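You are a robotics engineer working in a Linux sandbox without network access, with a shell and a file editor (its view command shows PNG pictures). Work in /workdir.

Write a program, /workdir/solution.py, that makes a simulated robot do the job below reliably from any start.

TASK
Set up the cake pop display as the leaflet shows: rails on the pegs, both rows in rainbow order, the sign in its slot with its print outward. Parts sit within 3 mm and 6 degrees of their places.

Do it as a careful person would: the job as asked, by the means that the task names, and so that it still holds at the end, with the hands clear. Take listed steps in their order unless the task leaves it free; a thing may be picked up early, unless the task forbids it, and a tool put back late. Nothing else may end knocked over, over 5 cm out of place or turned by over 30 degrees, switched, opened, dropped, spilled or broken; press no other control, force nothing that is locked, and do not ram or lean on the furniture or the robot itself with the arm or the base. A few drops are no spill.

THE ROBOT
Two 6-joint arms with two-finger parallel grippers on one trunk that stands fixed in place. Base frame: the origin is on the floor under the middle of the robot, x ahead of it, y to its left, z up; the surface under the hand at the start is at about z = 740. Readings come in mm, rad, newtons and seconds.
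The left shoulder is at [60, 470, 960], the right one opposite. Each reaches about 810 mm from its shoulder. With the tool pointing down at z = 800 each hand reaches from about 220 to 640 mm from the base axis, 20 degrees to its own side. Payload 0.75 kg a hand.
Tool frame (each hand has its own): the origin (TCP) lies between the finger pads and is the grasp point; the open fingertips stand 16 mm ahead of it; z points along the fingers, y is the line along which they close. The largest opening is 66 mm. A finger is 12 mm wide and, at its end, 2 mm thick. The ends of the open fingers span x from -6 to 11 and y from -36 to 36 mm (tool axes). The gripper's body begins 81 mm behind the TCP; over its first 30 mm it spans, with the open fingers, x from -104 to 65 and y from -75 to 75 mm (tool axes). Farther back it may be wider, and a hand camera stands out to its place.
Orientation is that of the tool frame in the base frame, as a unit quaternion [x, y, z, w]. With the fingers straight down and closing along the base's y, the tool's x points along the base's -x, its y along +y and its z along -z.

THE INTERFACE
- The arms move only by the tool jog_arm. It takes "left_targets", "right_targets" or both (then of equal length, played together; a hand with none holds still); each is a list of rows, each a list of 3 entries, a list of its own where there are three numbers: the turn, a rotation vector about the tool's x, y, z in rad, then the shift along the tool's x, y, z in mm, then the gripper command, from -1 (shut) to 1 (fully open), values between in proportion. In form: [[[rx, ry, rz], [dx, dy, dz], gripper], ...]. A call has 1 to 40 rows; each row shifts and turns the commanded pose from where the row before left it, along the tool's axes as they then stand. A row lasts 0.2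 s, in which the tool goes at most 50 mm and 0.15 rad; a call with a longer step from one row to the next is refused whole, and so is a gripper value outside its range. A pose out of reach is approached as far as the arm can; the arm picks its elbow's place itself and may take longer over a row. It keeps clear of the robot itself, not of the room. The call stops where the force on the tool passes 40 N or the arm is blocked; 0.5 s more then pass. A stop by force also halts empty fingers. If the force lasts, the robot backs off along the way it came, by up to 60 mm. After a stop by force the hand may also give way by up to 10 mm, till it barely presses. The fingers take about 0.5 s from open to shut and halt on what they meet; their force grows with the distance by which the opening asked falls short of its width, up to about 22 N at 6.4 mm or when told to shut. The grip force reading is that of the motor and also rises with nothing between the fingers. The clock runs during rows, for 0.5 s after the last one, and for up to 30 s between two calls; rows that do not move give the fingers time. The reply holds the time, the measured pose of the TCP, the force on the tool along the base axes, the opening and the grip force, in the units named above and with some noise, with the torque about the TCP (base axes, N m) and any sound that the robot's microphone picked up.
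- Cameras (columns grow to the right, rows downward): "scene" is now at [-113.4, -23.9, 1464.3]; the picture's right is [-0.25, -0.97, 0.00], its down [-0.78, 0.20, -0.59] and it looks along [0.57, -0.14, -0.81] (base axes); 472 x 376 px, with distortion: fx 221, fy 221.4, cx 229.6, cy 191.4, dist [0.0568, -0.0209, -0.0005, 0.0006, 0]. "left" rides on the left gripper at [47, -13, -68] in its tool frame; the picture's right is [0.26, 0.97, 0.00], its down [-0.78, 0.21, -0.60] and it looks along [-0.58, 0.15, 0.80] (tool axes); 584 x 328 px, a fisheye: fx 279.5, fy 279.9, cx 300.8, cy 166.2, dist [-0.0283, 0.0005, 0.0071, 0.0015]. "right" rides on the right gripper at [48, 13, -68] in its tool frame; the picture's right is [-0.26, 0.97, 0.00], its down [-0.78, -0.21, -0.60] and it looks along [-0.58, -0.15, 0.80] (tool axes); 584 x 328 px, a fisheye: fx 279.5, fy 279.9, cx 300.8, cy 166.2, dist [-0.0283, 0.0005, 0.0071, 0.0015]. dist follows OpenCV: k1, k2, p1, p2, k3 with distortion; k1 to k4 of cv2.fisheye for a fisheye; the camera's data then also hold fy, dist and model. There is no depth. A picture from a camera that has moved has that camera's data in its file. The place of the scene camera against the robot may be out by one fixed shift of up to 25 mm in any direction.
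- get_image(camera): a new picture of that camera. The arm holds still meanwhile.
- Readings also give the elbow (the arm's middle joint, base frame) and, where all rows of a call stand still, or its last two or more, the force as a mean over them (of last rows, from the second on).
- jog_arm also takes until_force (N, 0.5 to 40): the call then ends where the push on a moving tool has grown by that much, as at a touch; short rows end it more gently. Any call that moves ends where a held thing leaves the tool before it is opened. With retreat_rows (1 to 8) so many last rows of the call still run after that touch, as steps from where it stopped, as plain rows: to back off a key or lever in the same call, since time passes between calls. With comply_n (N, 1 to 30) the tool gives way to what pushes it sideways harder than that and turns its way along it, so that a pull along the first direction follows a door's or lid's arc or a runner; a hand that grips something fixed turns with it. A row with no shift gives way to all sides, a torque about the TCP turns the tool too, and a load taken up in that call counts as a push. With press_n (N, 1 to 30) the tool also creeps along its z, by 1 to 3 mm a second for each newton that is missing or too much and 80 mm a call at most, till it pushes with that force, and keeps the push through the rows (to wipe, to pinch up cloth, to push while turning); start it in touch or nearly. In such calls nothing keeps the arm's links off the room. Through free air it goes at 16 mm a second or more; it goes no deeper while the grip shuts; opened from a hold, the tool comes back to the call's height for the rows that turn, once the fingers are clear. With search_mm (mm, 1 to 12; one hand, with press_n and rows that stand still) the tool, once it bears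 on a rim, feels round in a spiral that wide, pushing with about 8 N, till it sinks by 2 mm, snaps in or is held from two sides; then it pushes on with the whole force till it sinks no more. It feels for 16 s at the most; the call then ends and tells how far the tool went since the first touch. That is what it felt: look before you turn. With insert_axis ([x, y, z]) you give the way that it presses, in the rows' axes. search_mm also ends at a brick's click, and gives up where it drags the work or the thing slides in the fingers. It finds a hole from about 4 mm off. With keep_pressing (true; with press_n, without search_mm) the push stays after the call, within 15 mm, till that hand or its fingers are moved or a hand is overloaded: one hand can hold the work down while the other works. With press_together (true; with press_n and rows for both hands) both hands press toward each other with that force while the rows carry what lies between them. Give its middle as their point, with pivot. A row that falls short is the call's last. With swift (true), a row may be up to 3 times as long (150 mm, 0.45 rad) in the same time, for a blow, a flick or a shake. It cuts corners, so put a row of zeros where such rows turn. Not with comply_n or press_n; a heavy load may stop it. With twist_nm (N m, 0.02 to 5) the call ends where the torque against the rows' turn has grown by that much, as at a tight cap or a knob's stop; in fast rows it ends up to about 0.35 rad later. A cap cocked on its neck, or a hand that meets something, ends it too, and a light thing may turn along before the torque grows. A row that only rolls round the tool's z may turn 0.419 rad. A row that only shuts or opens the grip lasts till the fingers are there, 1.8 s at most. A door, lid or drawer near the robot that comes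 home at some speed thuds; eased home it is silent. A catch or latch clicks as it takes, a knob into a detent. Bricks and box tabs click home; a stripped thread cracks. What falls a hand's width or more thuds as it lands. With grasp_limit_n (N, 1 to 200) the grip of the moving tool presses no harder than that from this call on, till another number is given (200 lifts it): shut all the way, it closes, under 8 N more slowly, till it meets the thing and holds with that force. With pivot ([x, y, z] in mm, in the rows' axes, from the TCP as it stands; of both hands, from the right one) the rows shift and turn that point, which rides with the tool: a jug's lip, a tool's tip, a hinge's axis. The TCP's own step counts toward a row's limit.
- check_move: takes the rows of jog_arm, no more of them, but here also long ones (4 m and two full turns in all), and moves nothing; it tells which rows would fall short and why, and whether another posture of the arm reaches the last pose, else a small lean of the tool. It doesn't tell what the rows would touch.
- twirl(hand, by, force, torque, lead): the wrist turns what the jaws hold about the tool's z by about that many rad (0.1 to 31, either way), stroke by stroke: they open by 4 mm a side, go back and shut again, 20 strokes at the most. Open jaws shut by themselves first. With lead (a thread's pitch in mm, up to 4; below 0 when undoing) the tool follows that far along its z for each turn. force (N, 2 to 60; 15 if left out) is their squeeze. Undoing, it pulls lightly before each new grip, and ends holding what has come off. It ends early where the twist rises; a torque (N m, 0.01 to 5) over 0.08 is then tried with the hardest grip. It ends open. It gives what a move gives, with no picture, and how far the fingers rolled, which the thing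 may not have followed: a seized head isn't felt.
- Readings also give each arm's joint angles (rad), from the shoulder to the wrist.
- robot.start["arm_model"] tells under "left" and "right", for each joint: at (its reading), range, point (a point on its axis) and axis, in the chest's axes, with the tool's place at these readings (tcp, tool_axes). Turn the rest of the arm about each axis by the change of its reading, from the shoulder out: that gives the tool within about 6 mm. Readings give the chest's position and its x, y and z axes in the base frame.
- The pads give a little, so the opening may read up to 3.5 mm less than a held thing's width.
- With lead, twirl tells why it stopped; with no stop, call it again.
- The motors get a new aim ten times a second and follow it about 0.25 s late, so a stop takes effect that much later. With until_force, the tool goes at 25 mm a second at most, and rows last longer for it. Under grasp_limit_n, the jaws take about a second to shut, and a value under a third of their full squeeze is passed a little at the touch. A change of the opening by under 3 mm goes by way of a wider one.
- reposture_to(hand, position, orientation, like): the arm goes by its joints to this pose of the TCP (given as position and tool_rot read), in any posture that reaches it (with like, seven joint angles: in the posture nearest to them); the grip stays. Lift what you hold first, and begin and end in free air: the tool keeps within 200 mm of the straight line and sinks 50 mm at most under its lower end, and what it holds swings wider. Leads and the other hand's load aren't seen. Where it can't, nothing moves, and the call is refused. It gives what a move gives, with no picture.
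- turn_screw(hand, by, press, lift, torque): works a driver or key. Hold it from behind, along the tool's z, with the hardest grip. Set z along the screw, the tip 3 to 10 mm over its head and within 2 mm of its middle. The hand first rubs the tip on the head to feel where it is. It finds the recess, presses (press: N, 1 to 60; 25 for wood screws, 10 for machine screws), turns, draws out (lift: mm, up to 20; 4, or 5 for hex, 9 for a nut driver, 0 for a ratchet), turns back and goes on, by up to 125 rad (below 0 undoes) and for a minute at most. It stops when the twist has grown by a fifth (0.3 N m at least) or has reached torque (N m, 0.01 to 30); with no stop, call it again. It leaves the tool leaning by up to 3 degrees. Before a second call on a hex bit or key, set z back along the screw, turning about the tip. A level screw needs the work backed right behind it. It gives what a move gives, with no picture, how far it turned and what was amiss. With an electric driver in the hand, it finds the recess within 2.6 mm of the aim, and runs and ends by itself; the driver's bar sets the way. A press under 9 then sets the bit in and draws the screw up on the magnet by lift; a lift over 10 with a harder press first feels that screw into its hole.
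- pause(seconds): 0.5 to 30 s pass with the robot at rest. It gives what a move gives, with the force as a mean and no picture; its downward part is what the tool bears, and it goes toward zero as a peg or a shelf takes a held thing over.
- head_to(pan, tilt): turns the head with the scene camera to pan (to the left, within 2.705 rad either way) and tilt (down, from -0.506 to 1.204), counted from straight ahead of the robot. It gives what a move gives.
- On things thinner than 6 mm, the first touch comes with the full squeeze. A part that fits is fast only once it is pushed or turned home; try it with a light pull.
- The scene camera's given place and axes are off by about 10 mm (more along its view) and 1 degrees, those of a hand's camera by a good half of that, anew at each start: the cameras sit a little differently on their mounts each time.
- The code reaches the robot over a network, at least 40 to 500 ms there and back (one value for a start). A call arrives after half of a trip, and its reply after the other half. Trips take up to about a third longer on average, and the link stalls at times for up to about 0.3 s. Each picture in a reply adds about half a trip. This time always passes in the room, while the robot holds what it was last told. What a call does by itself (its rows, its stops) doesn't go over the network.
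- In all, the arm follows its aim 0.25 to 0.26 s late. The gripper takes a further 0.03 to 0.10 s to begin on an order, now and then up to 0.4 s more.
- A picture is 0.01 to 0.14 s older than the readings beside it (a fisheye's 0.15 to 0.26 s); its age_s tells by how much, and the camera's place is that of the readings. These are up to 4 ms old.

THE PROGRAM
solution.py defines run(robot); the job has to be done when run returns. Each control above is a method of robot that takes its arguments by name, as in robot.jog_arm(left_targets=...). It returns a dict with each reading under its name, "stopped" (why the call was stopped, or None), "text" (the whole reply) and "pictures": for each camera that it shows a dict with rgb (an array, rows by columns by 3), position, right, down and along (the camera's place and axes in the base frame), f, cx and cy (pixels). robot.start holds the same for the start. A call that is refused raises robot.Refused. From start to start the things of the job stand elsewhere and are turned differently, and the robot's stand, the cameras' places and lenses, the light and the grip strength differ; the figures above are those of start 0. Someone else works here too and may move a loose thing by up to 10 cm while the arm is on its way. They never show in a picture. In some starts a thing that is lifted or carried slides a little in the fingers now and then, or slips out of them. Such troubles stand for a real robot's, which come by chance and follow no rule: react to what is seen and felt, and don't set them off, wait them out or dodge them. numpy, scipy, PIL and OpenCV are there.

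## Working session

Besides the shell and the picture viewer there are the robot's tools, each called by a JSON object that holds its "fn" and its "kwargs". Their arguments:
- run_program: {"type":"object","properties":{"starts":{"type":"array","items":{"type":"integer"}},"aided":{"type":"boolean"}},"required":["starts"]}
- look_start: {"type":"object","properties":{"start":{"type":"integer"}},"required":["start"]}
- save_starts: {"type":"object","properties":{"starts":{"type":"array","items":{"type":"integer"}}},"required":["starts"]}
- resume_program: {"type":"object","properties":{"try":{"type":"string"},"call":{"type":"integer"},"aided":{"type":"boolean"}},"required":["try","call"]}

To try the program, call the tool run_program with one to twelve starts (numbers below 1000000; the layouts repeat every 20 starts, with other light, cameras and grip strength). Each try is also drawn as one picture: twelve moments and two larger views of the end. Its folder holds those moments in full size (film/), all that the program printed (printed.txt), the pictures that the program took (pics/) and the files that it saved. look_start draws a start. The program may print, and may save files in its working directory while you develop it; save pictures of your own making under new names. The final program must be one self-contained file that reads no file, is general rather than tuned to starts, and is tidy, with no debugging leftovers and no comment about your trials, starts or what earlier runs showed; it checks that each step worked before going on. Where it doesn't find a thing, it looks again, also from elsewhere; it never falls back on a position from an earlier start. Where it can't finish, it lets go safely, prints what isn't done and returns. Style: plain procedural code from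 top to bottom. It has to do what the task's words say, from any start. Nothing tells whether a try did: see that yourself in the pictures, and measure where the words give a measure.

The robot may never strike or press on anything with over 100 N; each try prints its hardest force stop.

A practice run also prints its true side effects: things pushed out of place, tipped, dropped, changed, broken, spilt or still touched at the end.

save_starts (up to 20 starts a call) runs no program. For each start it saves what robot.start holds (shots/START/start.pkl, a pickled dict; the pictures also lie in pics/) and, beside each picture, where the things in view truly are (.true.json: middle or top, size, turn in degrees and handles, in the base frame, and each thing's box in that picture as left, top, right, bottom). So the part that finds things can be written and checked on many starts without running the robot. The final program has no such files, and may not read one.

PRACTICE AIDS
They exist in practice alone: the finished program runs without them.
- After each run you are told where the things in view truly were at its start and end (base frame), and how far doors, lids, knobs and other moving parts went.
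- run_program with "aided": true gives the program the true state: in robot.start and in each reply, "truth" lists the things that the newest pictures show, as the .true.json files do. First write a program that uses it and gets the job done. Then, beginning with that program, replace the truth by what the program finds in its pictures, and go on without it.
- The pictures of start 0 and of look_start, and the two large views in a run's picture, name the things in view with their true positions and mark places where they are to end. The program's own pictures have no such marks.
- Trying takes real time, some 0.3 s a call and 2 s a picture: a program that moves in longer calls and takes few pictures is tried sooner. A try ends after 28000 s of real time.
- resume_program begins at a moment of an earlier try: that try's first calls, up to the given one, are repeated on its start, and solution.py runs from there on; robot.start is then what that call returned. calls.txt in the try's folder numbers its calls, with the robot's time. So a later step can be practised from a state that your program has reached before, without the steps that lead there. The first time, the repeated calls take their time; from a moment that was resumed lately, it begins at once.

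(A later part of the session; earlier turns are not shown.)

```bash
cd /workdir; ls; ls src dev; wc -l src/*; cat src/a_head.py src/b_model.py
```

```text
dev
pics
runs
shots
solution.py
src
start0
tmp
dev:
all.py
build.py
devlog.py
ed.py
fake.py
geo.py
kin.py
lg.py
mont.py
r1.py
r2.py
t_dims.py
t_drv.py
t_err.py
t_find.py
t_fing.py
t_fr.py
t_q.py
t_tips.py
v.py
x1.py
x2.py
x3.py
xlib.py

src:
a_head.py
b_model.py
c_world.py
d_see.py
e_find.py
f_plan.py
g_move.py
h_job.py
   70 src/a_head.py
   76 src/b_model.py
  164 src/c_world.py
  230 src/d_see.py
  135 src/e_find.py
  170 src/f_plan.py
   89 src/g_move.py
  292 src/h_job.py
 1226 total
"""Sets up the cake pop display: rails, back row, front row, sign.

The program keeps a 3-D model of the parts, of the cameras' mounts and of the
arms' errors. Every picture corrects that model along the edges it predicts.
Lengths are in mm; poses are 4 x 4 matrices.
"""
import itertools

import cv2
import numpy as np
from scipy.optimize import linear_sum_assignment
from scipy.spatial.transform import Rotation


def unit(v):
    v = np.asarray(v, float)
    return v / (np.linalg.norm(v, axis=-1, keepdims=True) + 1e-12)


def pose(shift=(0, 0, 0), turn=(0, 0, 0)):
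    T = np.eye(4)
    T[:3, :3] = cv2.Rodrigues(np.array(turn, float))[0]
    T[:3, 3] = shift
    return T


def inv(T):
    return np.linalg.inv(T)


def turn_of(T):
    return Rotation.from_matrix(T[:3, :3]).as_rotvec()


def carry(T, points):
    return np.asarray(points, float) @ T[:3, :3].T + T[:3, 3]


def shifted(T, by):
    return pose(by) @ T


def from_axes(axes, position):
    u, _, vt = np.linalg.svd(np.column_stack(axes))
    T = pose(position)
    T[:3, :3] = u @ vt
    return T


def camera_pose(pic):
    return from_axes([pic["right"], pic["down"], pic["along"]], pic["position"])


def project(pic, P):
    """Pixels of points given in the camera's frame."""
    k = pic["dist"]
    if pic["model"] == "fisheye":
        r = np.hypot(P[..., 0], P[..., 1]) + 1e-9
        a = np.arctan2(r, P[..., 2])
        s = np.minimum(a * a, 2.0)
        gain = a * (1 + s * (k[0] + s * (k[1] + s * (k[2] + s * k[3])))) / r
        x, y = P[..., 0] * gain, P[..., 1] * gain
    else:
        depth = np.maximum(P[..., 2], 1.0)
        a, b = P[..., 0] / depth, P[..., 1] / depth
        s = np.minimum(a * a + b * b, 3.0)
        gain = 1 + s * (k[0] + s * (k[1] + s * k[4]))
        x = a * gain + 2 * k[2] * a * b + k[3] * (s + 2 * a * a)
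        y = b * gain + k[2] * (s + 2 * b * b) + 2 * k[3] * a * b
    return np.stack([pic["f"] * x + pic["cx"], pic["fy"] * y + pic["cy"]], -1)


# ---------------------------------------------------------------- the parts
# Each part's origin is the middle of its foot; x points away from the robot.

HANDS = ("left", "right")
RAINBOW = {"red": (165, 45, 45), "orange": (200, 100, 40), "yellow": (205, 170, 35),
           "green": (55, 120, 55), "blue": (50, 85, 165), "purple": (105, 55, 130)}
TABLE, DARK = (205, 170, 125), (40, 25, 10)
PINK = ((205, 160, 165), (160, 115, 120))
WOOD = ((200, 163, 118), (135, 98, 70))
WHITE = ((228, 226, 222), (175, 170, 165))
GREY = ((95, 93, 90),) * 2
BLACK = ((42, 40, 38),) * 2

BOARD_HEIGHT = 748
BALL_HEIGHT, BALL_RADIUS, STICK_RADIUS = 89.5, 14.16, 2.07
WOOD_TOP, HOLE_FLOOR, PEG_Y = 25, 5.5, 142
RAIL_SEATS = {"back": (46.4, 0, 75.3), "front": (-11.6, 0, 33.2)}
SIGN_SEAT = (-56.4, 0, 5.5)

CORNERS = np.array(list(itertools.product((0, 1), repeat=3)))
EDGES = [(i, i + b) for b in (1, 2, 4) for i in range(8) if not i & b]
FACES = np.array([[i for i in range(8) if bool(i & b) == side] for b in (4, 2, 1) for side in (False, True)])


def box(xs, ys, zs, colours):
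    """Eight corners, with the colours of the top and of the sides."""
    spans = np.array([sorted(xs), sorted(ys), sorted(zs)], float)
    return spans[np.arange(3), CORNERS], colours


SHAPES = {
    "board": {"boxes": [box((-160, 160), (-370, 370), (-8, 0), PINK)]},
    "stand": {
        "boxes": [box((-72, 72), (-155, 155), (0, 17.5), WHITE), box((-59.7, -53.1), (-55.7, 55.7), (14, 17.52), GREY)]
        + [box(xs, (s * 131, s * 153), (17.5, top), WHITE)
           for s in (1, -1) for xs, top in (((-34.8, 16.6), 33.2), ((16.6, 69.9), 75.3))],
        "rods": [((x, s * PEG_Y, z), (x, s * PEG_Y, z + 12.5), 3.7, (180, 140, 100))
                 for s in (1, -1) for x, _, z in RAIL_SEATS.values()]},
    "rail": {
        "boxes": [box((-13.9, 13.9), (-154.8, 154.8), (0, WOOD_TOP), WOOD)],
        "spots": [((0, 115 - 46 * i, WOOD_TOP - 1), 2.4) for i in range(6)]
        + [((0, s * PEG_Y, WOOD_TOP - 1.2), 4.3) for s in (1, -1)]},
    "block": {
        "boxes": [box((-85, 85), (-54.5, 54.5), (0, WOOD_TOP), WOOD)],
        "spots": [((x, y, WOOD_TOP - 1), 2.4) for x in (-60, 0, 60) for y in (-30, 30)]},
    "rest": {"boxes": [box((-22, 22), (-66, 66), (0, 16), WOOD)]},
    "sign": {"boxes": [box((-3, 3), (-55, 55), (0, 42), WHITE)]},
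}


def pop_shape(colour):
    ball = (0, 0, BALL_HEIGHT)
    return {"rods": [(ball, ball, BALL_RADIUS, RAINBOW[colour]),
                     ((0, 0, STICK_RADIUS), (0, 0, BALL_HEIGHT - BALL_RADIUS), STICK_RADIUS, (170, 160, 152))]}


def kind_of(name):
    return name.split()[0]


FINGER_END = [(16, -1.9, 8.1, 0, 1.3), (-22, -14.8, 15.9, 3.35, 17.4)]
FINGER_HULL = [(17, -2.7, 9, -0.8, 3.5), (-30, -19, 19, 3, 23), (-48, -28, 33, 3, 30), (-64, -28, 32, 4, 30)]
FINGER_ROOT = [(-20, -20, 21, 0, 21)] + FINGER_HULL[1:]


def fingers(gap, cuts):
    """Both fingers in the tool's frame, from cross-sections: z, two x, two y counted from the pad."""
    boxes = []
    for side in (1, -1):
        for front, back in zip(cuts, cuts[1:]):
            corners = [(cut[1 + i], side * (gap / 2 + cut[3 + j]), cut[0])
                       for i in (0, 1) for j in (0, 1) for cut in (back, front)]
            boxes.append((np.array(corners, float), BLACK))
    return {"boxes": boxes}
```

```bash
cd /workdir; cat src/c_world.py src/d_see.py
```

```text
# ---------------------------------------------------------------- the model
# A tree of frames. Each has six error terms (turn, shift) in one covariance.

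FRAMES = {}
THINGS = []
ARMS = {}
STATE = {}


def new_terms(sigmas):
    n = len(STATE["cov"])
    terms = slice(n, n + len(sigmas))
    STATE["cov"] = np.pad(STATE["cov"], (0, len(sigmas)))
    STATE["cov"][terms, terms] = np.diag(np.square(sigmas))
    return terms


def set_frame(name, parent, local, sigmas=(0,) * 6, shape=None):
    """Puts a frame at a pose in its parent and forgets what was known of its error."""
    if name not in FRAMES:
        FRAMES[name] = {"terms": new_terms(np.zeros(6)), "shape": SHAPES.get(kind_of(name), {})}
    frame = FRAMES[name]
    frame.update(parent=parent, local=local, shape=shape or frame["shape"])
    STATE["cov"][frame["terms"], :] = 0
    STATE["cov"][:, frame["terms"]] = 0
    loosen(name, sigmas)


def loosen(name, sigmas):
    terms = FRAMES[name]["terms"]
    STATE["cov"][terms, terms] += np.diag(np.square(sigmas))


def lineage(name):
    while name:
        yield name
        name = FRAMES[name]["parent"]


def where(name):
    T = np.eye(4)
    for link in lineage(name):
        T = FRAMES[link]["local"] @ T
    return T


def correct(change):
    for frame in FRAMES.values():
        d = change[frame["terms"]]
        frame["local"] = frame["local"] @ pose(d[3:], d[:3])
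    for hand, arm in ARMS.items():
        arm["errors"] = arm["errors"] + change[arm["terms"]].reshape(2, 6)
        FRAMES[hand]["local"] = links(hand, true_joints(hand))[5]


def remember():
    return (STATE["cov"].copy(), {name: frame["local"] for name, frame in FRAMES.items()},
            {hand: arm["errors"] for hand, arm in ARMS.items()})


def restore(memory):
    cov, poses, errors = memory
    STATE["cov"] = cov.copy()
    for name, local in poses.items():
        FRAMES[name]["local"] = local
    for hand in HANDS:
        ARMS[hand]["errors"] = errors[hand]


# ---------------------------------------------------------------- the arms
# A joint's true angle is its reading, a fixed offset and a part that wanders with the posture.

JOINTS = [0, 1, 3, 4, 5, 6]
AXES = (2, 1, 1, 2, 1, 2)
OFFSETS = np.array([0.025, 0.018, 0.025, 0.05, 0.04, 0.05])
WANDER = np.array([0.004, 0.005, 0.006, 0.008, 0.008, 0.008])
SAG = np.array([0, 0.007, 0.002, 0, 0.002, 0])
FRICTION = np.array([0.003, 0.014, 0.005, 0.003, 0.004, 0.003])


def spin(axis, angles):
    T = np.tile(np.eye(4), np.shape(angles) + (1, 1))
    i, j = (axis + 1) % 3, (axis + 2) % 3
    T[..., i, i] = T[..., j, j] = np.cos(angles)
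    T[..., j, i], T[..., i, j] = np.sin(angles), -np.sin(angles)
    return T


def links(hand, q):
    """The frames of the six joints; the last one is the tool's."""
    upper, fore, wrist = ARMS[hand]["lengths"]
    T, frames = pose(ARMS[hand]["shoulder"]), []
    for j, length in enumerate((0, 0, upper, fore, 0, wrist)):
        T = T @ pose((0, 0, length)) @ spin(AXES[j], q[..., j])
        frames.append(T)
    return frames


def joints_for(hand, T):
    """The joint angles for tool poses. Out of reach, the elbow comes out straight."""
    upper, fore, wrist = ARMS[hand]["lengths"]
    x, y, z = np.moveaxis(T[..., :3, 3] - wrist * T[..., :3, 2] - ARMS[hand]["shoulder"], -1, 0)
    bend = np.arccos(np.clip((x * x + y * y + z * z - upper ** 2 - fore ** 2) / (2 * upper * fore), -1, 1))
    lift = np.arctan2(np.hypot(x, y), z) - np.arctan2(fore * np.sin(bend), upper + fore * np.cos(bend))
    waist = np.arctan2(y, x)
    M = spin(1, -lift - bend) @ spin(2, -waist) @ T
    return np.stack([waist, lift, bend, np.arctan2(M[..., 1, 2], M[..., 0, 2]),
                     np.arccos(np.clip(M[..., 2, 2], -1, 1)), np.arctan2(M[..., 2, 1], -M[..., 2, 0])], -1)


def true_joints(hand):
    return ARMS[hand]["q"] + ARMS[hand]["errors"].sum(0)


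def joint_effects(hand, q, point):
    """For each joint, the turn of the tool and the shift of a point on it."""
    frames = links(hand, q)
    axes = np.array([T[:3, k] for T, k in zip(frames, AXES)])
    return axes, np.cross(axes, [point - T[:3, 3] for T in frames])


def error_jacobian(hand):
    tool = where(hand)
    turns, shifts = joint_effects(hand, true_joints(hand), tool[:3, 3])
    return np.tile(np.hstack([turns @ tool[:3, :3], shifts @ tool[:3, :3]]).T, 2)


def add_arm(hand, start):
    model = start["arm_model"][hand]
    points = np.array(model["point"], float) + start["chest position"]
    tool = from_axes(model["tool_axes"], np.add(model["tcp"], start["chest position"]))
    bones = np.diff([points[1], points[3], points[5], tool[:3, 3]], axis=0)
    arm = ARMS[hand] = {"shoulder": points[1], "lengths": np.linalg.norm(bones, axis=1)}
    q = joints_for(hand, tool)
    turns, shifts = joint_effects(hand, q, tool[:3, 3])
    signs = np.sign((turns * np.array(model["axis"])[JOINTS]).sum(1))
    terms = new_terms(np.r_[OFFSETS, WANDER])
    arm.update(q=q, aim=q, signs=signs, zero=q - signs * np.array(model["at"])[JOINTS], terms=terms,
               errors=np.zeros((2, 6)), sag=SAG, friction=FRICTION, opening=66, gap=66)
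    offsets = slice(terms.start, terms.start + 6)
    STATE["cov"][offsets, offsets] = inv(np.diag(OFFSETS ** -2) + shifts @ shifts.T / 5 ** 2)


def arm_shape(hand):
    """The arm's links and the gripper's body in the tool's frame, as far as they hide things."""
    frames = links(hand, true_joints(hand))
    shoulder, elbow, wrist = carry(inv(frames[5]), [T[:3, 3] for T in frames[1:4]])
    return {"boxes": [box((-33, 33), (-82, 82), (-115, -62), BLACK), box((-106, 68), (-36, 36), (-128, -66), BLACK)],
            "rods": [(a, b, 45, BLACK[0]) for a, b in ((shoulder, elbow), (elbow, wrist), (wrist, (0, 0, -140)))]}


def take_readings(reply):
    for hand, arm in ARMS.items():
        q = arm["zero"] + arm["signs"] * np.array(reply[hand + "_joint angles"])[JOINTS]
        kept = np.exp(-2 * np.linalg.norm(q - arm["q"]) - 0.02)
        wander = slice(arm["terms"].start + 6, arm["terms"].stop)
        STATE["cov"][wander, :] *= kept
        STATE["cov"][:, wander] *= kept
        STATE["cov"][wander, wander] += np.diag((1 - kept ** 2) * WANDER ** 2)
        arm.update(q=q, gap=reply[hand + "_finger_gap"], errors=arm["errors"] * [[1], [kept]])
        set_frame(hand, None, links(hand, true_joints(hand))[5], shape=fingers(arm["gap"], FINGER_HULL))
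        set_frame(hand + " arm", hand, np.eye(4), shape=arm_shape(hand))


# ---------------------------------------------------------------- seeing

TONES = np.array([[0.22, 0.22, 0.22], [1, -1, 0], [0.5, 0.5, -1]], np.float32)


def solids(names, view):
    """The boxes, rods and holes of the named things, in the camera's frame."""
    boxes, rods, spots = [], [], []
    for owner, name in enumerate(names):
        T = inv(view) @ where(name)
        shape = FRAMES[name]["shape"]
        boxes += [(carry(T, corners), colours, owner) for corners, colours in shape.get("boxes", ())]
        rods += [(carry(T, a), carry(T, b), r, colour, owner) for a, b, r, colour in shape.get("rods", ())]
        spots += [(carry(T, centre), T[:3, :3], r, owner) for centre, r in shape.get("spots", ())]
    return boxes, rods, spots


def cast(scene, rays):
    """Depth, colour and owner of what each ray from the camera meets first."""
    boxes, rods, spots = scene
    depth = np.full(len(rays), 5000.0)
    colour = np.tile(np.array(TABLE, float), (len(rays), 1))
    who = np.full(len(rays), -1)
    for corners, (top, side), owner in boxes:
        quads = corners[FACES]
        normals = np.cross(quads[:, 3] - quads[:, 0], quads[:, 2] - quads[:, 1])
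        normals *= np.sign(((quads.mean(1) - corners.mean(0)) * normals).sum(1))[:, None]
        slope = normals @ rays.T + 1e-9
        reach = (normals * quads.mean(1)).sum(1)[:, None] / slope
        enter = np.where(slope < 0, reach, 0).max(0)
        hit = (enter < np.where(slope > 0, reach, 1e9).min(0)) & (enter < depth) & (enter > 0)
        depth[hit], who[hit] = enter[hit], owner
        colour[hit] = np.where((reach[5, hit] == enter[hit])[:, None], top, side)
    for centre, axes, r, owner in spots:
        reach = (centre @ axes[:, 2]) / (rays @ axes[:, 2] + 1e-9)
        inside = reach * (reach - 2 * (rays @ centre)) + centre @ centre < r * r
        colour[inside & (who == owner)] = DARK
    for a, b, r, tint, owner in rods:
        axis = b - a
        ra, rb = rays @ a, rays @ axis
        s = np.clip((ra * rb - a @ axis) / (axis @ axis - rb * rb + 1e-9), 0, 1)
        along = ra + s * rb
        inside = r * r - (a @ a + s * (2 * a @ axis + s * (axis @ axis)) - along * along)
        reach = along - np.sqrt(np.maximum(inside, 0))
        hit = (inside > 0) & (reach < depth) & (reach > 0)
        depth[hit], colour[hit], who[hit] = reach[hit], tint, owner
    return depth, colour, who


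def contours(scene):
    """Points on all edges and outlines, each with the step to its neighbour and its owner."""
    boxes, rods, spots = scene
    lines = [(c[i], c[j], owner) for c, _, owner in boxes for i, j in EDGES]
    rings = [(centre, axes[:, 0] * r, axes[:, 1] * r, owner) for centre, axes, r, owner in spots
             if np.linalg.norm(centre) < 200 * r and unit(centre) @ axes[:, 2] < -0.38]
    for a, b, r, _, owner in rods:
        if np.linalg.norm(a) > 200 * r:
            continue
        is_ball = np.array_equal(a, b)
        side = unit(np.cross(a, (0, 1, 0) if is_ball else b - a)) * r
        if not is_ball:
            lines += [(a + side, b + side, owner), (a - side, b - side, owner)]
        for centre in (a,) if is_ball else (a, b):
            shrink = max(1 - r * r / (centre @ centre), 0.01)
            across = side * shrink ** 0.5
            rings.append((centre * shrink, across, np.cross(unit(centre), across), owner))
    points, steps, owners = [], [], []
    for a, b, owner in lines:
        n = int(np.linalg.norm(b - a) * 0.4973) + 1
        points.append(a + np.outer((np.arange(n) + 0.5) / n, b - a))
        steps.append(np.tile((b - a) / n, (n, 1)))
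        owners += [owner] * n
    for centre, u, v, owner in rings:
        n = 12 if u @ u < 40 else 40
        angle = np.arange(n) * 2 * np.pi / n
        points.append(centre + np.outer(np.cos(angle), u) + np.outer(np.sin(angle), v))
        steps.append(5 * unit(np.outer(-np.sin(angle), u) + np.outer(np.cos(angle), v)))
        owners += [owner] * n
    return np.vstack(points), np.vstack(steps), np.array(owners)


def in_picture(pic, uv, margin):
    rows, cols = pic["rgb"].shape[:2]
    inside = np.all((uv > margin) & (uv < np.array([cols, rows]) - 1 - margin), -1)
    if pic["model"] == "fisheye":
        inside &= np.hypot(uv[..., 0] - pic["cx"], uv[..., 1] - pic["cy"]) < 1.04 * pic["f"] - margin
    return inside


def expected_edges(pic, view, names, screens):
    """The visible edge points of the named things, and the change of colour across each."""
    P, steps, owner = contours(solids(names, view))
    uv = project(pic, P)
    tangent = (project(pic, P + 0.1 * steps) - uv) * 10
    spacing = 6 if pic["model"] == "fisheye" else 2.5
    keep = in_picture(pic, uv, 3) & (P[:, 2] > 10)
    keep &= np.arange(len(P)) * 0.618034 % 1 < np.linalg.norm(tangent, axis=1) / spacing
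    P, uv, owner, tangent = P[keep], uv[keep], owner[keep], unit(tangent[keep])
    normal = tangent[:, ::-1] * (1, -1)
    flow = np.stack([project(pic, P + 0.1 * e) - uv for e in np.eye(3)], -1) * 10
    aside = np.einsum("nij,nj->ni", np.linalg.pinv(flow), normal)
    rays = unit(np.vstack([P, P + aside, P - aside]))
    depth, colour, who = (np.split(v, 3) for v in cast(solids(names + screens, view), rays))
    step = (colour[1] - colour[2]) @ TONES.T
    keep = (depth[0] > np.linalg.norm(P, axis=1) - 3) & (np.linalg.norm(step, axis=1) > 15)
    keep &= ((who[1] == owner) | (who[2] == owner)) & (np.maximum(who[1], who[2]) < len(names))
    edges = {"P": P, "uv": uv, "owner": owner, "normal": normal, "flow": flow,
             "step": step / (np.square(step).sum(1, keepdims=True) + 1e-9)}
    return {key: value[keep] for key, value in edges.items()}


def pixel_jacobian(edges, camera, names):
    """How each edge point moves in the picture with each error term."""
    J = np.zeros((len(edges["P"]), 2, len(STATE["cov"])))
    to_camera = inv(where(camera))
    chains = [set(lineage(name)) for name in names]
    mount = set(lineage(camera))
    for link in mount.union(*chains):
        sign = np.array([(link in chain) - (link in mount) for chain in chains])[edges["owner"]]
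        rows = np.nonzero(sign)[0]
        T = to_camera @ where(link)
        flow = edges["flow"][rows] * sign[rows, None, None]
        lever = (edges["P"][rows] - T[:3, 3])[:, None]
        part = np.concatenate([np.cross(lever, flow) @ T[:3, :3], flow @ T[:3, :3]], -1)
        if link in ARMS:
            J[rows, :, ARMS[link]["terms"]] = part @ error_jacobian(link)
        else:
            J[rows, :, FRAMES[link]["terms"]] = part
    return J


def sample(image, uv):
    uv = uv.astype(np.float32)
    return cv2.remap(image, uv[..., 0], uv[..., 1], cv2.INTER_LINEAR, borderMode=cv2.BORDER_REPLICATE)


def search(tones, edges, J):
    """Coarse alignment: tries many likely errors and narrows down on those that fit best."""
    some = slice(None, None, len(J) // 350 + 1)
    uv, normal, step = (edges[key][some] for key in ("uv", "normal", "step"))
    values, vectors = np.linalg.eigh(STATE["cov"])
    root = vectors * np.sqrt(np.maximum(values, 0))
    moves = J[some].reshape(-1, len(root)) @ root
    modes = np.linalg.eigh(moves.T @ moves)[1][:, -9:]
    moves = (moves @ modes).T
    rng = np.random.default_rng(0)
    best, spread = np.zeros((1, 9)), np.ones(9)
    size = np.sqrt(np.square(moves).sum(1) / len(uv)) + 1e-6
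    for blur in (12, 8, 8, 5, 5, 3, 3, 2):
        if blur > max(0.8 * np.linalg.norm(size), 3):
            continue
        tries = np.vstack([best, best[rng.integers(len(best), size=500)] + rng.normal(size=(500, 9)) * spread])
        at = uv + (tries @ moves).reshape(len(tries), -1, 2)
        soft = cv2.GaussianBlur(tones, (0, 0), 0.55 * blur)
        match = np.einsum("tnc,nc->tn", sample(soft, at + blur * normal) - sample(soft, at - blur * normal), step)
        score = np.clip(match, -0.3, 0.8).mean(1) - 0.002 * np.square(tries).sum(1)
        best = tries[np.argsort(-score)[:25]]
        spread = np.minimum(0.4 * blur / size, 0.5)
    return root @ modes @ best[:3].mean(0)


def refine(tones, edges, J, moved, widths):
    """Fine alignment on the nearest edges of the right colours. Gives change, covariance and hits."""
    offsets = np.arange(-12, 12.1, 0.5)
    normal = edges["normal"][:, None]
    at = edges["uv"][:, None] + offsets[:, None] * normal
    strip = sum(sample(tones, at + k * normal[..., ::-1] * (1, -1)) for k in (-1, 0, 1)) / 3
    level = np.einsum("noc,nc->no", strip, edges["step"])
    slope = level[:, 4:] - level[:, :-4]
    before, mid, after = slope[:, :-2], slope[:, 1:-1], slope[:, 2:]
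    strength = np.where((mid > before) & (mid >= after) & (mid > 0.12), np.minimum(mid, 0.6), 0)
    place = offsets[3:-3] + 0.25 * np.clip((after - before) / (abs(2 * mid - before - after) + 1e-9), -1, 1)
    H = np.einsum("ni,nik->nk", edges["normal"], J)
    used = H.any(0)
    H, spread, rows = H[:, used], STATE["cov"][:, used], np.arange(len(H))
    change = np.zeros_like(moved)
    for width in widths:
        guess = H @ change[used]
        pick = (strength / (1 + np.square((place - guess[:, None]) / (1.5 * width)))).argmax(1)
        found = place[rows, pick]
        weighted = H.T * (strength[rows, pick] / (1 + np.square((found - guess) / width)) ** 2)
        information = weighted @ H
        system = np.eye(len(information)) + information @ spread[used]
        change = spread @ np.linalg.solve(system, weighted @ (found + H @ moved[used])) - moved
    cov = STATE["cov"] - spread @ np.linalg.solve(system, information) @ spread.T
    return change, (cov + cov.T) / 2, (strength[rows, pick] > 0) & (abs(found - H @ change[used]) < 1.3)


def agreement(edges, hits, view, names):
    """For each thing, the share of its edges that were found, taken along its worse axis."""
    across = np.einsum("ni,nij->nj", edges["normal"], edges["flow"]) @ view[:3, :3].T
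    shares = {}
    for owner, name in enumerate(names):
        own = edges["owner"] == owner
        weights = np.square(unit(across[own] @ where(name)[:3, :2]))
        shares[name] = ((hits[own] @ weights + 1.5) / (weights.sum(0) + 3)).min()
    return shares


def tones_of(pic, blur):
    return cv2.GaussianBlur(pic["rgb"].astype(np.float32), (0, 0), blur) @ TONES.T


def align(pic, names, screens):
    """Corrects the model with a picture. Gives the agreement of each named thing with it."""
    camera = pic["camera"] + " lens"
    tones = tones_of(pic, 0.7)
    moved = np.zeros(len(STATE["cov"]))
    searched = False
    for turn in range(4):
        edges = expected_edges(pic, where(camera), names, screens)
        if len(edges["P"]) < 12:
            return dict.fromkeys(names, 0.5)
        J = pixel_jacobian(edges, camera, names)
        flat = J.reshape(-1, len(moved))
        doubt = np.sqrt(((flat @ STATE["cov"]) * flat).reshape(len(J), -1).sum(1))
        if turn == 0 and np.percentile(doubt, 70) > 3:
            change, searched = search(tones, edges, J), True
        else:
            widths = (5, 3.5, 2.5, 1.7, 1.2) if turn == searched else (2, 1.3, 1, 1)
            change, cov, hits = refine(tones, edges, J, moved, widths)
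        correct(change)
        moved += change
        if turn > searched and abs(J @ change).max() < 2:
            break
    STATE["cov"] = cov
    STATE["shown"] = (edges["uv"] + J @ change, hits, edges, J, change, moved)  #DEV
    return agreement(edges, hits, where(camera), names)
```

```bash
cd /workdir; cat src/e_find.py src/f_plan.py
```

```text
# ---------------------------------------------------------------- finding things

LOOSE = ("stand", "rail 1", "rail 2", "block 1", "block 2", "rest")
FOUND = (0.001, 0.001, 0.025, 4, 4, 0.3)
IN_HOLE = (0.04, 0.04, 0, 0.5, 0.5, 0.7)
IN_SLOT = (0.005, 0.04, 0.01, 0.7, 1, 0.7)


def screens_for(camera):
    return list(HANDS) + [hand + " arm" for hand in HANDS if hand != camera]


def grid(half_x, half_y, step):
    x, y = np.mgrid[-half_x:half_x + 0.1:step, -half_y:half_y + 0.1:step]
    return np.stack([x, y, 0 * x], -1).reshape(-1, 3)


def sweep(pic, name, shifts, turns, blur_mm):
    """Tries a thing at many shifts and turns in its plane, leaves it at the best and gives that score."""
    view, frame = where(pic["camera"] + " lens"), FRAMES[name]
    around, to_camera = frame["local"], inv(view) @ where(name)
    blur = max(blur_mm * pic["f"] / np.linalg.norm(to_camera[:3, 3]), 1.0)
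    tones = tones_of(pic, 0.6 * blur)
    family = [other for other in THINGS if name in lineage(other) and (name != "board" or other == name)]
    moves = (shifts @ to_camera[:3, :3].T).astype(np.float32)[:, None]
    best = (-1.0, around)
    for turn in turns:
        frame["local"] = around @ spin(2, turn)
        edges = expected_edges(pic, view, family + ["board"] * (name != "board"), [])
        own = np.nonzero(edges["owner"] < len(family))[0]
        own = own[::len(own) // 110 + 1]
        if len(own) < 8:
            continue
        at = project(pic, edges["P"][own].astype(np.float32) + moves)
        aside = blur * edges["normal"][own]
        match = np.einsum("tnc,nc->tn", sample(tones, at + aside) - sample(tones, at - aside), edges["step"][own])
        balance = np.square(edges["normal"][own])
        score = np.clip(match, -0.3, 0.6) @ (balance / (balance.sum(0) + 2)).mean(1)
        if score.max() > best[0]:
            best = (score.max(), around @ pose(shifts[score.argmax()]) @ spin(2, turn))
    frame["local"] = best[1]
    return best[0]


def half_size(name):
    return FRAMES[name]["shape"]["boxes"][0][0].max(0)[:2]


def free_shifts(name, shifts, others):
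    """Those shifts of a thing that don't put it on one of the others."""
    for other in others:
        apart = abs(carry(inv(where(other)) @ where(name), shifts)[:, :2])
        shifts = shifts[(apart > half_size(other) + half_size(name) - 12).any(1)]
    return shifts


def find(pic, name, half_x, half_y, half_turn, others):
    """Searches a picture for a thing, round the place that it has in the model."""
    shifts = free_shifts(name, grid(half_x, half_y, 8), others)
    sweep(pic, name, shifts, np.arange(-half_turn, half_turn + 0.01, 0.06), 8)
    score = sweep(pic, name, grid(9, 9, 1.5), np.arange(-0.04, 0.05, 0.02), 5)
    loosen(name, FOUND)
    return score


def colours_round(pic, point):
    """The picture's colours in a small patch round a point of the room."""
    P = carry(inv(where(pic["camera"] + " lens")), point)
    soft = cv2.GaussianBlur(pic["rgb"], (0, 0), 4 * pic["f"] / np.linalg.norm(P))
    return sample(soft, project(pic, P + grid(9, 9, 3))[None])[0].astype(float)


def sort_pops(pic):
    """Tells the twelve pops in the blocks apart by colour. Gives whether all were plain to see."""
    holes = [(block, pose((x, y, HOLE_FLOOR))) for block in ("block 1", "block 2")
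             for (x, y, _), _ in SHAPES["block"]["spots"]]
    white = np.median(colours_round(pic, carry(where("stand"), (0, 0, 18))), axis=0)
    seen = np.array([colours_round(pic, carry(where(block) @ seat, (0, 0, BALL_HEIGHT))) for block, seat in holes])
    pops = [(colour, number) for colour in RAINBOW for number in (1, 2)]
    misfit = np.array([np.linalg.norm(unit(seen / white) - unit(RAINBOW[colour]), axis=2).min(1) for colour, _ in pops])
    rows, chosen = linear_sum_assignment(misfit ** 2)
    STATE["likeness"] = (misfit[rows, chosen].max(), misfit, chosen)  #DEV
    if misfit[rows, chosen].max() > 0.3:
        return False
    for (colour, number), hole in zip(pops, chosen):
        THINGS.append(f"pop {colour} {number}")
        set_frame(THINGS[-1], *holes[hole], IN_HOLE, pop_shape(colour))
    return True


def find_everything(pic):
    """Builds the model of the table from one picture. Gives whether all parts were found."""
    THINGS[:] = ["board"]
    set_frame("board", None, pose((420, 0, BOARD_HEIGHT)), (0.002, 0.002, 0.02, 25, 25, 1.5))
    scores = [find(pic, "board", 128, 168, 0.24, [])]
    doubt = STATE["cov"]
    for _ in range(2):
        align(pic, THINGS, screens_for(pic["camera"]))
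        STATE["cov"] = doubt
    for name in LOOSE:
        others = THINGS[1:]
        THINGS.append(name)
        set_frame(name, "board", np.eye(4))
        if name == "rest":
            THINGS.append("sign")
            set_frame("sign", "rest", pose((0, 0, HOLE_FLOOR)), IN_SLOT)
        scores.append(find(pic, name, 168, 352, 0.12, others))
    STATE["scores"] = scores  #DEV
    shares = align(pic, THINGS, screens_for(pic["camera"]))
    STATE["shares"] = shares  #DEV
    return min(shares[name] for name in LOOSE) > 0.35 and sort_pops(pic)


def add_cameras(start):
    """Sets up the cameras' mounts; those of the hands are measured against the fingers."""
    set_frame("scene", None, camera_pose(start["pictures"]["scene"]))
    set_frame("scene lens", "scene", np.eye(4), (0.02, 0.02, 0.02, 16, 16, 28))
    for hand in HANDS:
        pic = dict(start["pictures"][hand], camera=hand)
        set_frame(hand + " lens", hand, inv(where(hand)) @ camera_pose(pic), (0.012, 0.012, 0.012, 4, 4, 9))
        set_frame("tips", hand, np.eye(4), shape=fingers(ARMS[hand]["gap"], FINGER_END))
        set_frame("roots", hand, np.eye(4), shape=fingers(ARMS[hand]["gap"], FINGER_ROOT))
        align(pic, ["tips"], ["roots"])


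def new_model(start):
    for store in (FRAMES, THINGS, ARMS, STATE):
        store.clear()
    STATE["cov"] = np.zeros((0, 0))
    for hand in HANDS:
        add_arm(hand, start)
    take_readings(start)
    add_cameras(start)


# ---------------------------------------------------------------- planning

LOWEST = np.array([-2.5, -1.0, 0.3, -2.3, 0.2, -2.8])
HIGHEST = np.array([2.5, 1.39, 2.6, 2.3, 2.15, 2.8])
DOWN = spin(1, np.pi)
STAND_OFF = 42

# For each kind of part: the openings to take it and to let it go, its width, the squeeze, how deep it
# sits, how far it goes in before that is checked, the points that must fit and its equivalent turns.
HANDLING = {
    "rail": {"take": 54, "leave": 44, "width": 28, "force": 200, "depth": 16, "bite": 8,
             "keys": [(0, PEG_Y, 0), (0, -PEG_Y, 0)], "turns": np.radians([0, 180])},
    "pop": {"take": 52, "leave": 40, "width": 28, "force": 8, "depth": 19.5, "bite": 7,
            "keys": [(0, 0, 0)], "turns": np.radians(np.arange(0, 360, 10))},
    "sign": {"take": 34, "leave": 13, "width": 6, "force": 200, "depth": 12, "bite": 6,
             "keys": [(0, 55, 0), (0, -55, 0)], "turns": np.zeros(1)},
}


def other_hand(hand):
    return HANDS[hand == HANDS[0]]


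def held_by(hand):
    return [name for name in THINGS if FRAMES[name]["parent"] == hand]


def grips_for(name):
    """Poses of the tool in a part's frame from which it can hold the part and see it."""
    if kind_of(name) == "pop":
        return np.array([pose((0, 0, BALL_HEIGHT)) @ DOWN @ spin(0, side) @ spin(1, -0.14) @ pose((-3, 0, -6))
                         for side in np.radians([0, 12, -12, 22, -22, 31, -31, 39, -39])])
    if kind_of(name) == "rail":
        return np.array([pose((0, 0, 10)) @ spin(2, np.pi / 2) @ DOWN @ spin(1, -lean) @ pose((-3, 0, -12))
                         for lean in np.radians(np.arange(5, 51, 5))])
    return np.array([pose((0, 0, 36)) @ spin(1, -0.05) @ spin(2, turn) @ DOWN @ spin(1, -lean) @ pose((-3, 0, -12))
                     for turn in (np.pi / 2, -np.pi / 2) for lean in np.radians([0, 6, 12, 18, 24])])


def hand_spheres(hand, opening):
    """Spheres (x, y, z, radius) in the tool's frame that stand for the gripper."""
    slices = [(14, 1, 2.5, (0, 6)), (6, 3, 3.5, (-2, 3, 7)), (-3, 5.5, 4.5, (-4, 2, 8)), (-13, 8, 6, (-6, 1, 8)),
              (-25, 11, 8, (-9, 0, 9)), (-40, 15, 11, (-14, 2, 17)), (-60, 16, 13, (-16, 2, 20))]
    spheres = [(x, side * (opening / 2 + y), z, r) for z, y, r, xs in slices for x in xs for side in (1, -1)]
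    spheres += [(x, y, -93, 16) for x in (-14, 14) for y in range(-63, 64, 18)]
    spheres += [(x, y, -103, 24) for x in (-50, -82) for y in (-13, 13)]
    spheres += [(55, -13 if hand == "left" else 13, -79, 14), (40, 0, -108, 20), (0, 0, -145, 45), (0, 0, -200, 50)]
    return np.array(spheres, float)


def load_spheres(name):
    """The same for a part in the hand."""
    if kind_of(name) == "pop":
        spheres = [(0, 0, z, 4) for z in range(2, 75, 9)] + [(0, 0, BALL_HEIGHT, BALL_RADIUS)]
    elif kind_of(name) == "rail":
        spheres = [(0, y, 12.5, 16) for y in range(-144, 145, 16)]
    else:
        spheres = [(0, y, z, 7) for y in range(-50, 51, 10) for z in (5, 37)]
    spheres = np.array(spheres, float)
    return np.c_[carry(FRAMES[name]["local"], spheres[:, :3]), spheres[:, 3]]


def clearances(hand, tools, spheres, ignored):
    """For each tool pose, the gap between the spheres and each solid of the room."""
    points = np.einsum("nij,mj->nmi", tools[:, :3, :3], spheres[:, :3]) + tools[:, None, :3, 3]
    over_board = carry(inv(where("board")), points)
    gaps = [215 + 0.27 * over_board[..., 2] - over_board[..., 0], over_board[..., 2]]  # the leaflet, the table
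    for name in THINGS[1:] + [other_hand(hand), other_hand(hand) + " arm"]:
        if name in ignored:
            continue
        P, shape = carry(inv(where(name)), points), FRAMES[name]["shape"]
        for corners, _ in shape.get("boxes", ()):
            gaps.append(np.linalg.norm(P - np.clip(P, corners.min(0), corners.max(0)), axis=2))
        for a, b, r, _ in shape.get("rods", ()):
            axis = np.subtract(b, a)
            along = np.clip((P - a) @ axis / (axis @ axis + 1e-9), 0, 1)
            gaps.append(np.linalg.norm(P - a - along[..., None] * axis, axis=2) - r)
    return (np.array(gaps) - spheres[:, 3]).min(2).T


def strain(hand, q):
    """A cost for nearing the joints' limits; infinite beyond them."""
    q = q - ARMS[hand]["errors"][0]
    margin = np.minimum(q - LOWEST, HIGHEST - q) / (0.3, 0.15, 0.45, 0.5, 0.25, 0.5)
    cost = 3 * np.square(np.maximum(1 - margin, 0)).sum(-1) + 0.03 * np.square(q[..., 5])
    return np.where(margin.min(-1) < 0, np.inf, cost)


def grip_costs(hand, name, at, grips, opening):
    """The cost of holding a part at a pose, by grip and by equivalent turn."""
    handling = HANDLING[kind_of(name)]
    tools = at @ spin(2, handling["turns"]) @ grips[:, None]
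    ways = np.array([tools, tools @ pose((0, 0, -STAND_OFF)), shifted(tools, (0, 0, handling["depth"] + 15))])
    costs = strain(hand, joints_for(hand, ways)).max(0)
    able = np.isfinite(costs)
    if able.any():
        near = np.vstack([tools[able], tools[able] @ pose((0, 0, -18))])
        gaps = clearances(hand, near, hand_spheres(hand, opening), [name, other_hand(hand), other_hand(hand) + " arm"])
        gaps = np.minimum(*np.split(gaps, 2))
        crowding = 3 * np.square(np.maximum(1 - gaps / 14, 0)).sum(1)
        costs[able] += np.where(gaps.min(1) < (-12 if name == "sign" else 0.5), np.inf, crowding)
    return costs


def plan_grip(name, goal):
    """The hand and the tool's pose on the part that suit both its place and its goal, or None."""
    handling, grips = HANDLING[kind_of(name)], grips_for(name)
    best = (np.inf, None)
    for hand in HANDS:
        taking = grip_costs(hand, name, where(name), grips, handling["take"])
        leaving = grip_costs(hand, name, goal, grips, handling["leave"]).min(1, keepdims=True)
        costs = taking + leaving + 2 * (1 + grips[:, 2, 2:3])
        grip, turn = np.unravel_index(costs.argmin(), costs.shape)
        if costs.min() < best[0]:
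            best = (costs.min(), (hand, spin(2, handling["turns"][turn]) @ grips[grip]))
            STATE["plan"] = (hand, grip, turn, taking[grip, turn], leaving[grip, 0])  #DEV
    return best[1]


def shift_joints(hand, q, point, shift):
    """Joint angles that shift a point of the tool (in its frame) while the wrist stays as it is."""
    q, goal = q.copy(), carry(links(hand, q)[5], point) + shift
    for _ in range(4):
        at = carry(links(hand, q)[5], point)
        q[:3] += np.linalg.solve(joint_effects(hand, q, at)[1][:3].T, goal - at)
        q[2] = max(q[2], LOWEST[2] - 0.1)
    return q


def plan_travel(hand, goal):
    """A clear way to some joint angles: up, across and down, no higher than it has to be."""
    start, held = true_joints(hand), held_by(hand)
    spheres = np.vstack([hand_spheres(hand, max(ARMS[hand]["opening"], ARMS[hand]["gap"]))]
                        + [load_spheres(name) for name in held])
    point = FRAMES[held[0]]["local"][:3, 3] if held else np.zeros(3)
    rises = (0, 35, 70, 110, 150, 200, 260)
    ups, downs = ([shift_joints(hand, q, point, (0, 0, rise)) for rise in rises] for q in (start, goal))
    best = (-np.inf, None)
    for i, j in sorted(itertools.product(range(len(rises)), repeat=2), key=lambda ij: sum(ij) + 0.1 * max(ij)):
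        path = np.array(ups[:i + 1] + downs[j::-1])
        fine = np.vstack([np.linspace(a, b, int(abs(b - a).max() / 0.06) + 3) for a, b in zip(path, path[1:])])
        tools = links(hand, fine)[5]
        gaps = clearances(hand, tools, spheres, held)
        needed = [gaps[end] - 3 + 0.15 * np.linalg.norm(tools[:, :3, 3] - tools[end, :3, 3], axis=1, keepdims=True)
                  for end in (0, -1)]
        spare = (gaps - np.minimum(np.minimum(*needed), 20)).min()
        if spare > best[0] + 1 or spare >= 0:
            best = (spare, path[1:])
            STATE["travel"] = (rises[i], rises[j], round(spare))  #DEV
        if spare >= 0:
            break
    if best[0] < -14:
        raise RuntimeError(f"no clear way for the {hand} hand")
    return best[1]


def plan_lookout(hand, name, goal):
    """Joint angles from which a free hand's camera watches the other hand set a part down."""
    side = 1 if hand == "left" else -1
    target = carry(goal, (0, 0, 10))
    tools = []
    for distance, bearing, slope in itertools.product((230, 260, 300, 350), (0.2, 0.4, 0.6), (0.75, 0.62)):
        facing = pose(target) @ spin(2, -side * bearing) @ spin(1, slope)
        tools.append(facing @ pose((-distance, 0, 0)) @ spin(1, np.pi / 2 + 0.3) @ pose((-47, 0, 68)))
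    tools = np.array(tools)
    q = joints_for(hand, tools)
    able = np.isfinite(strain(hand, q)) & (clearances(hand, tools, hand_spheres(hand, 66), []).min(1) > 30)
    return q[able.argmax()] if able.any() else None
```

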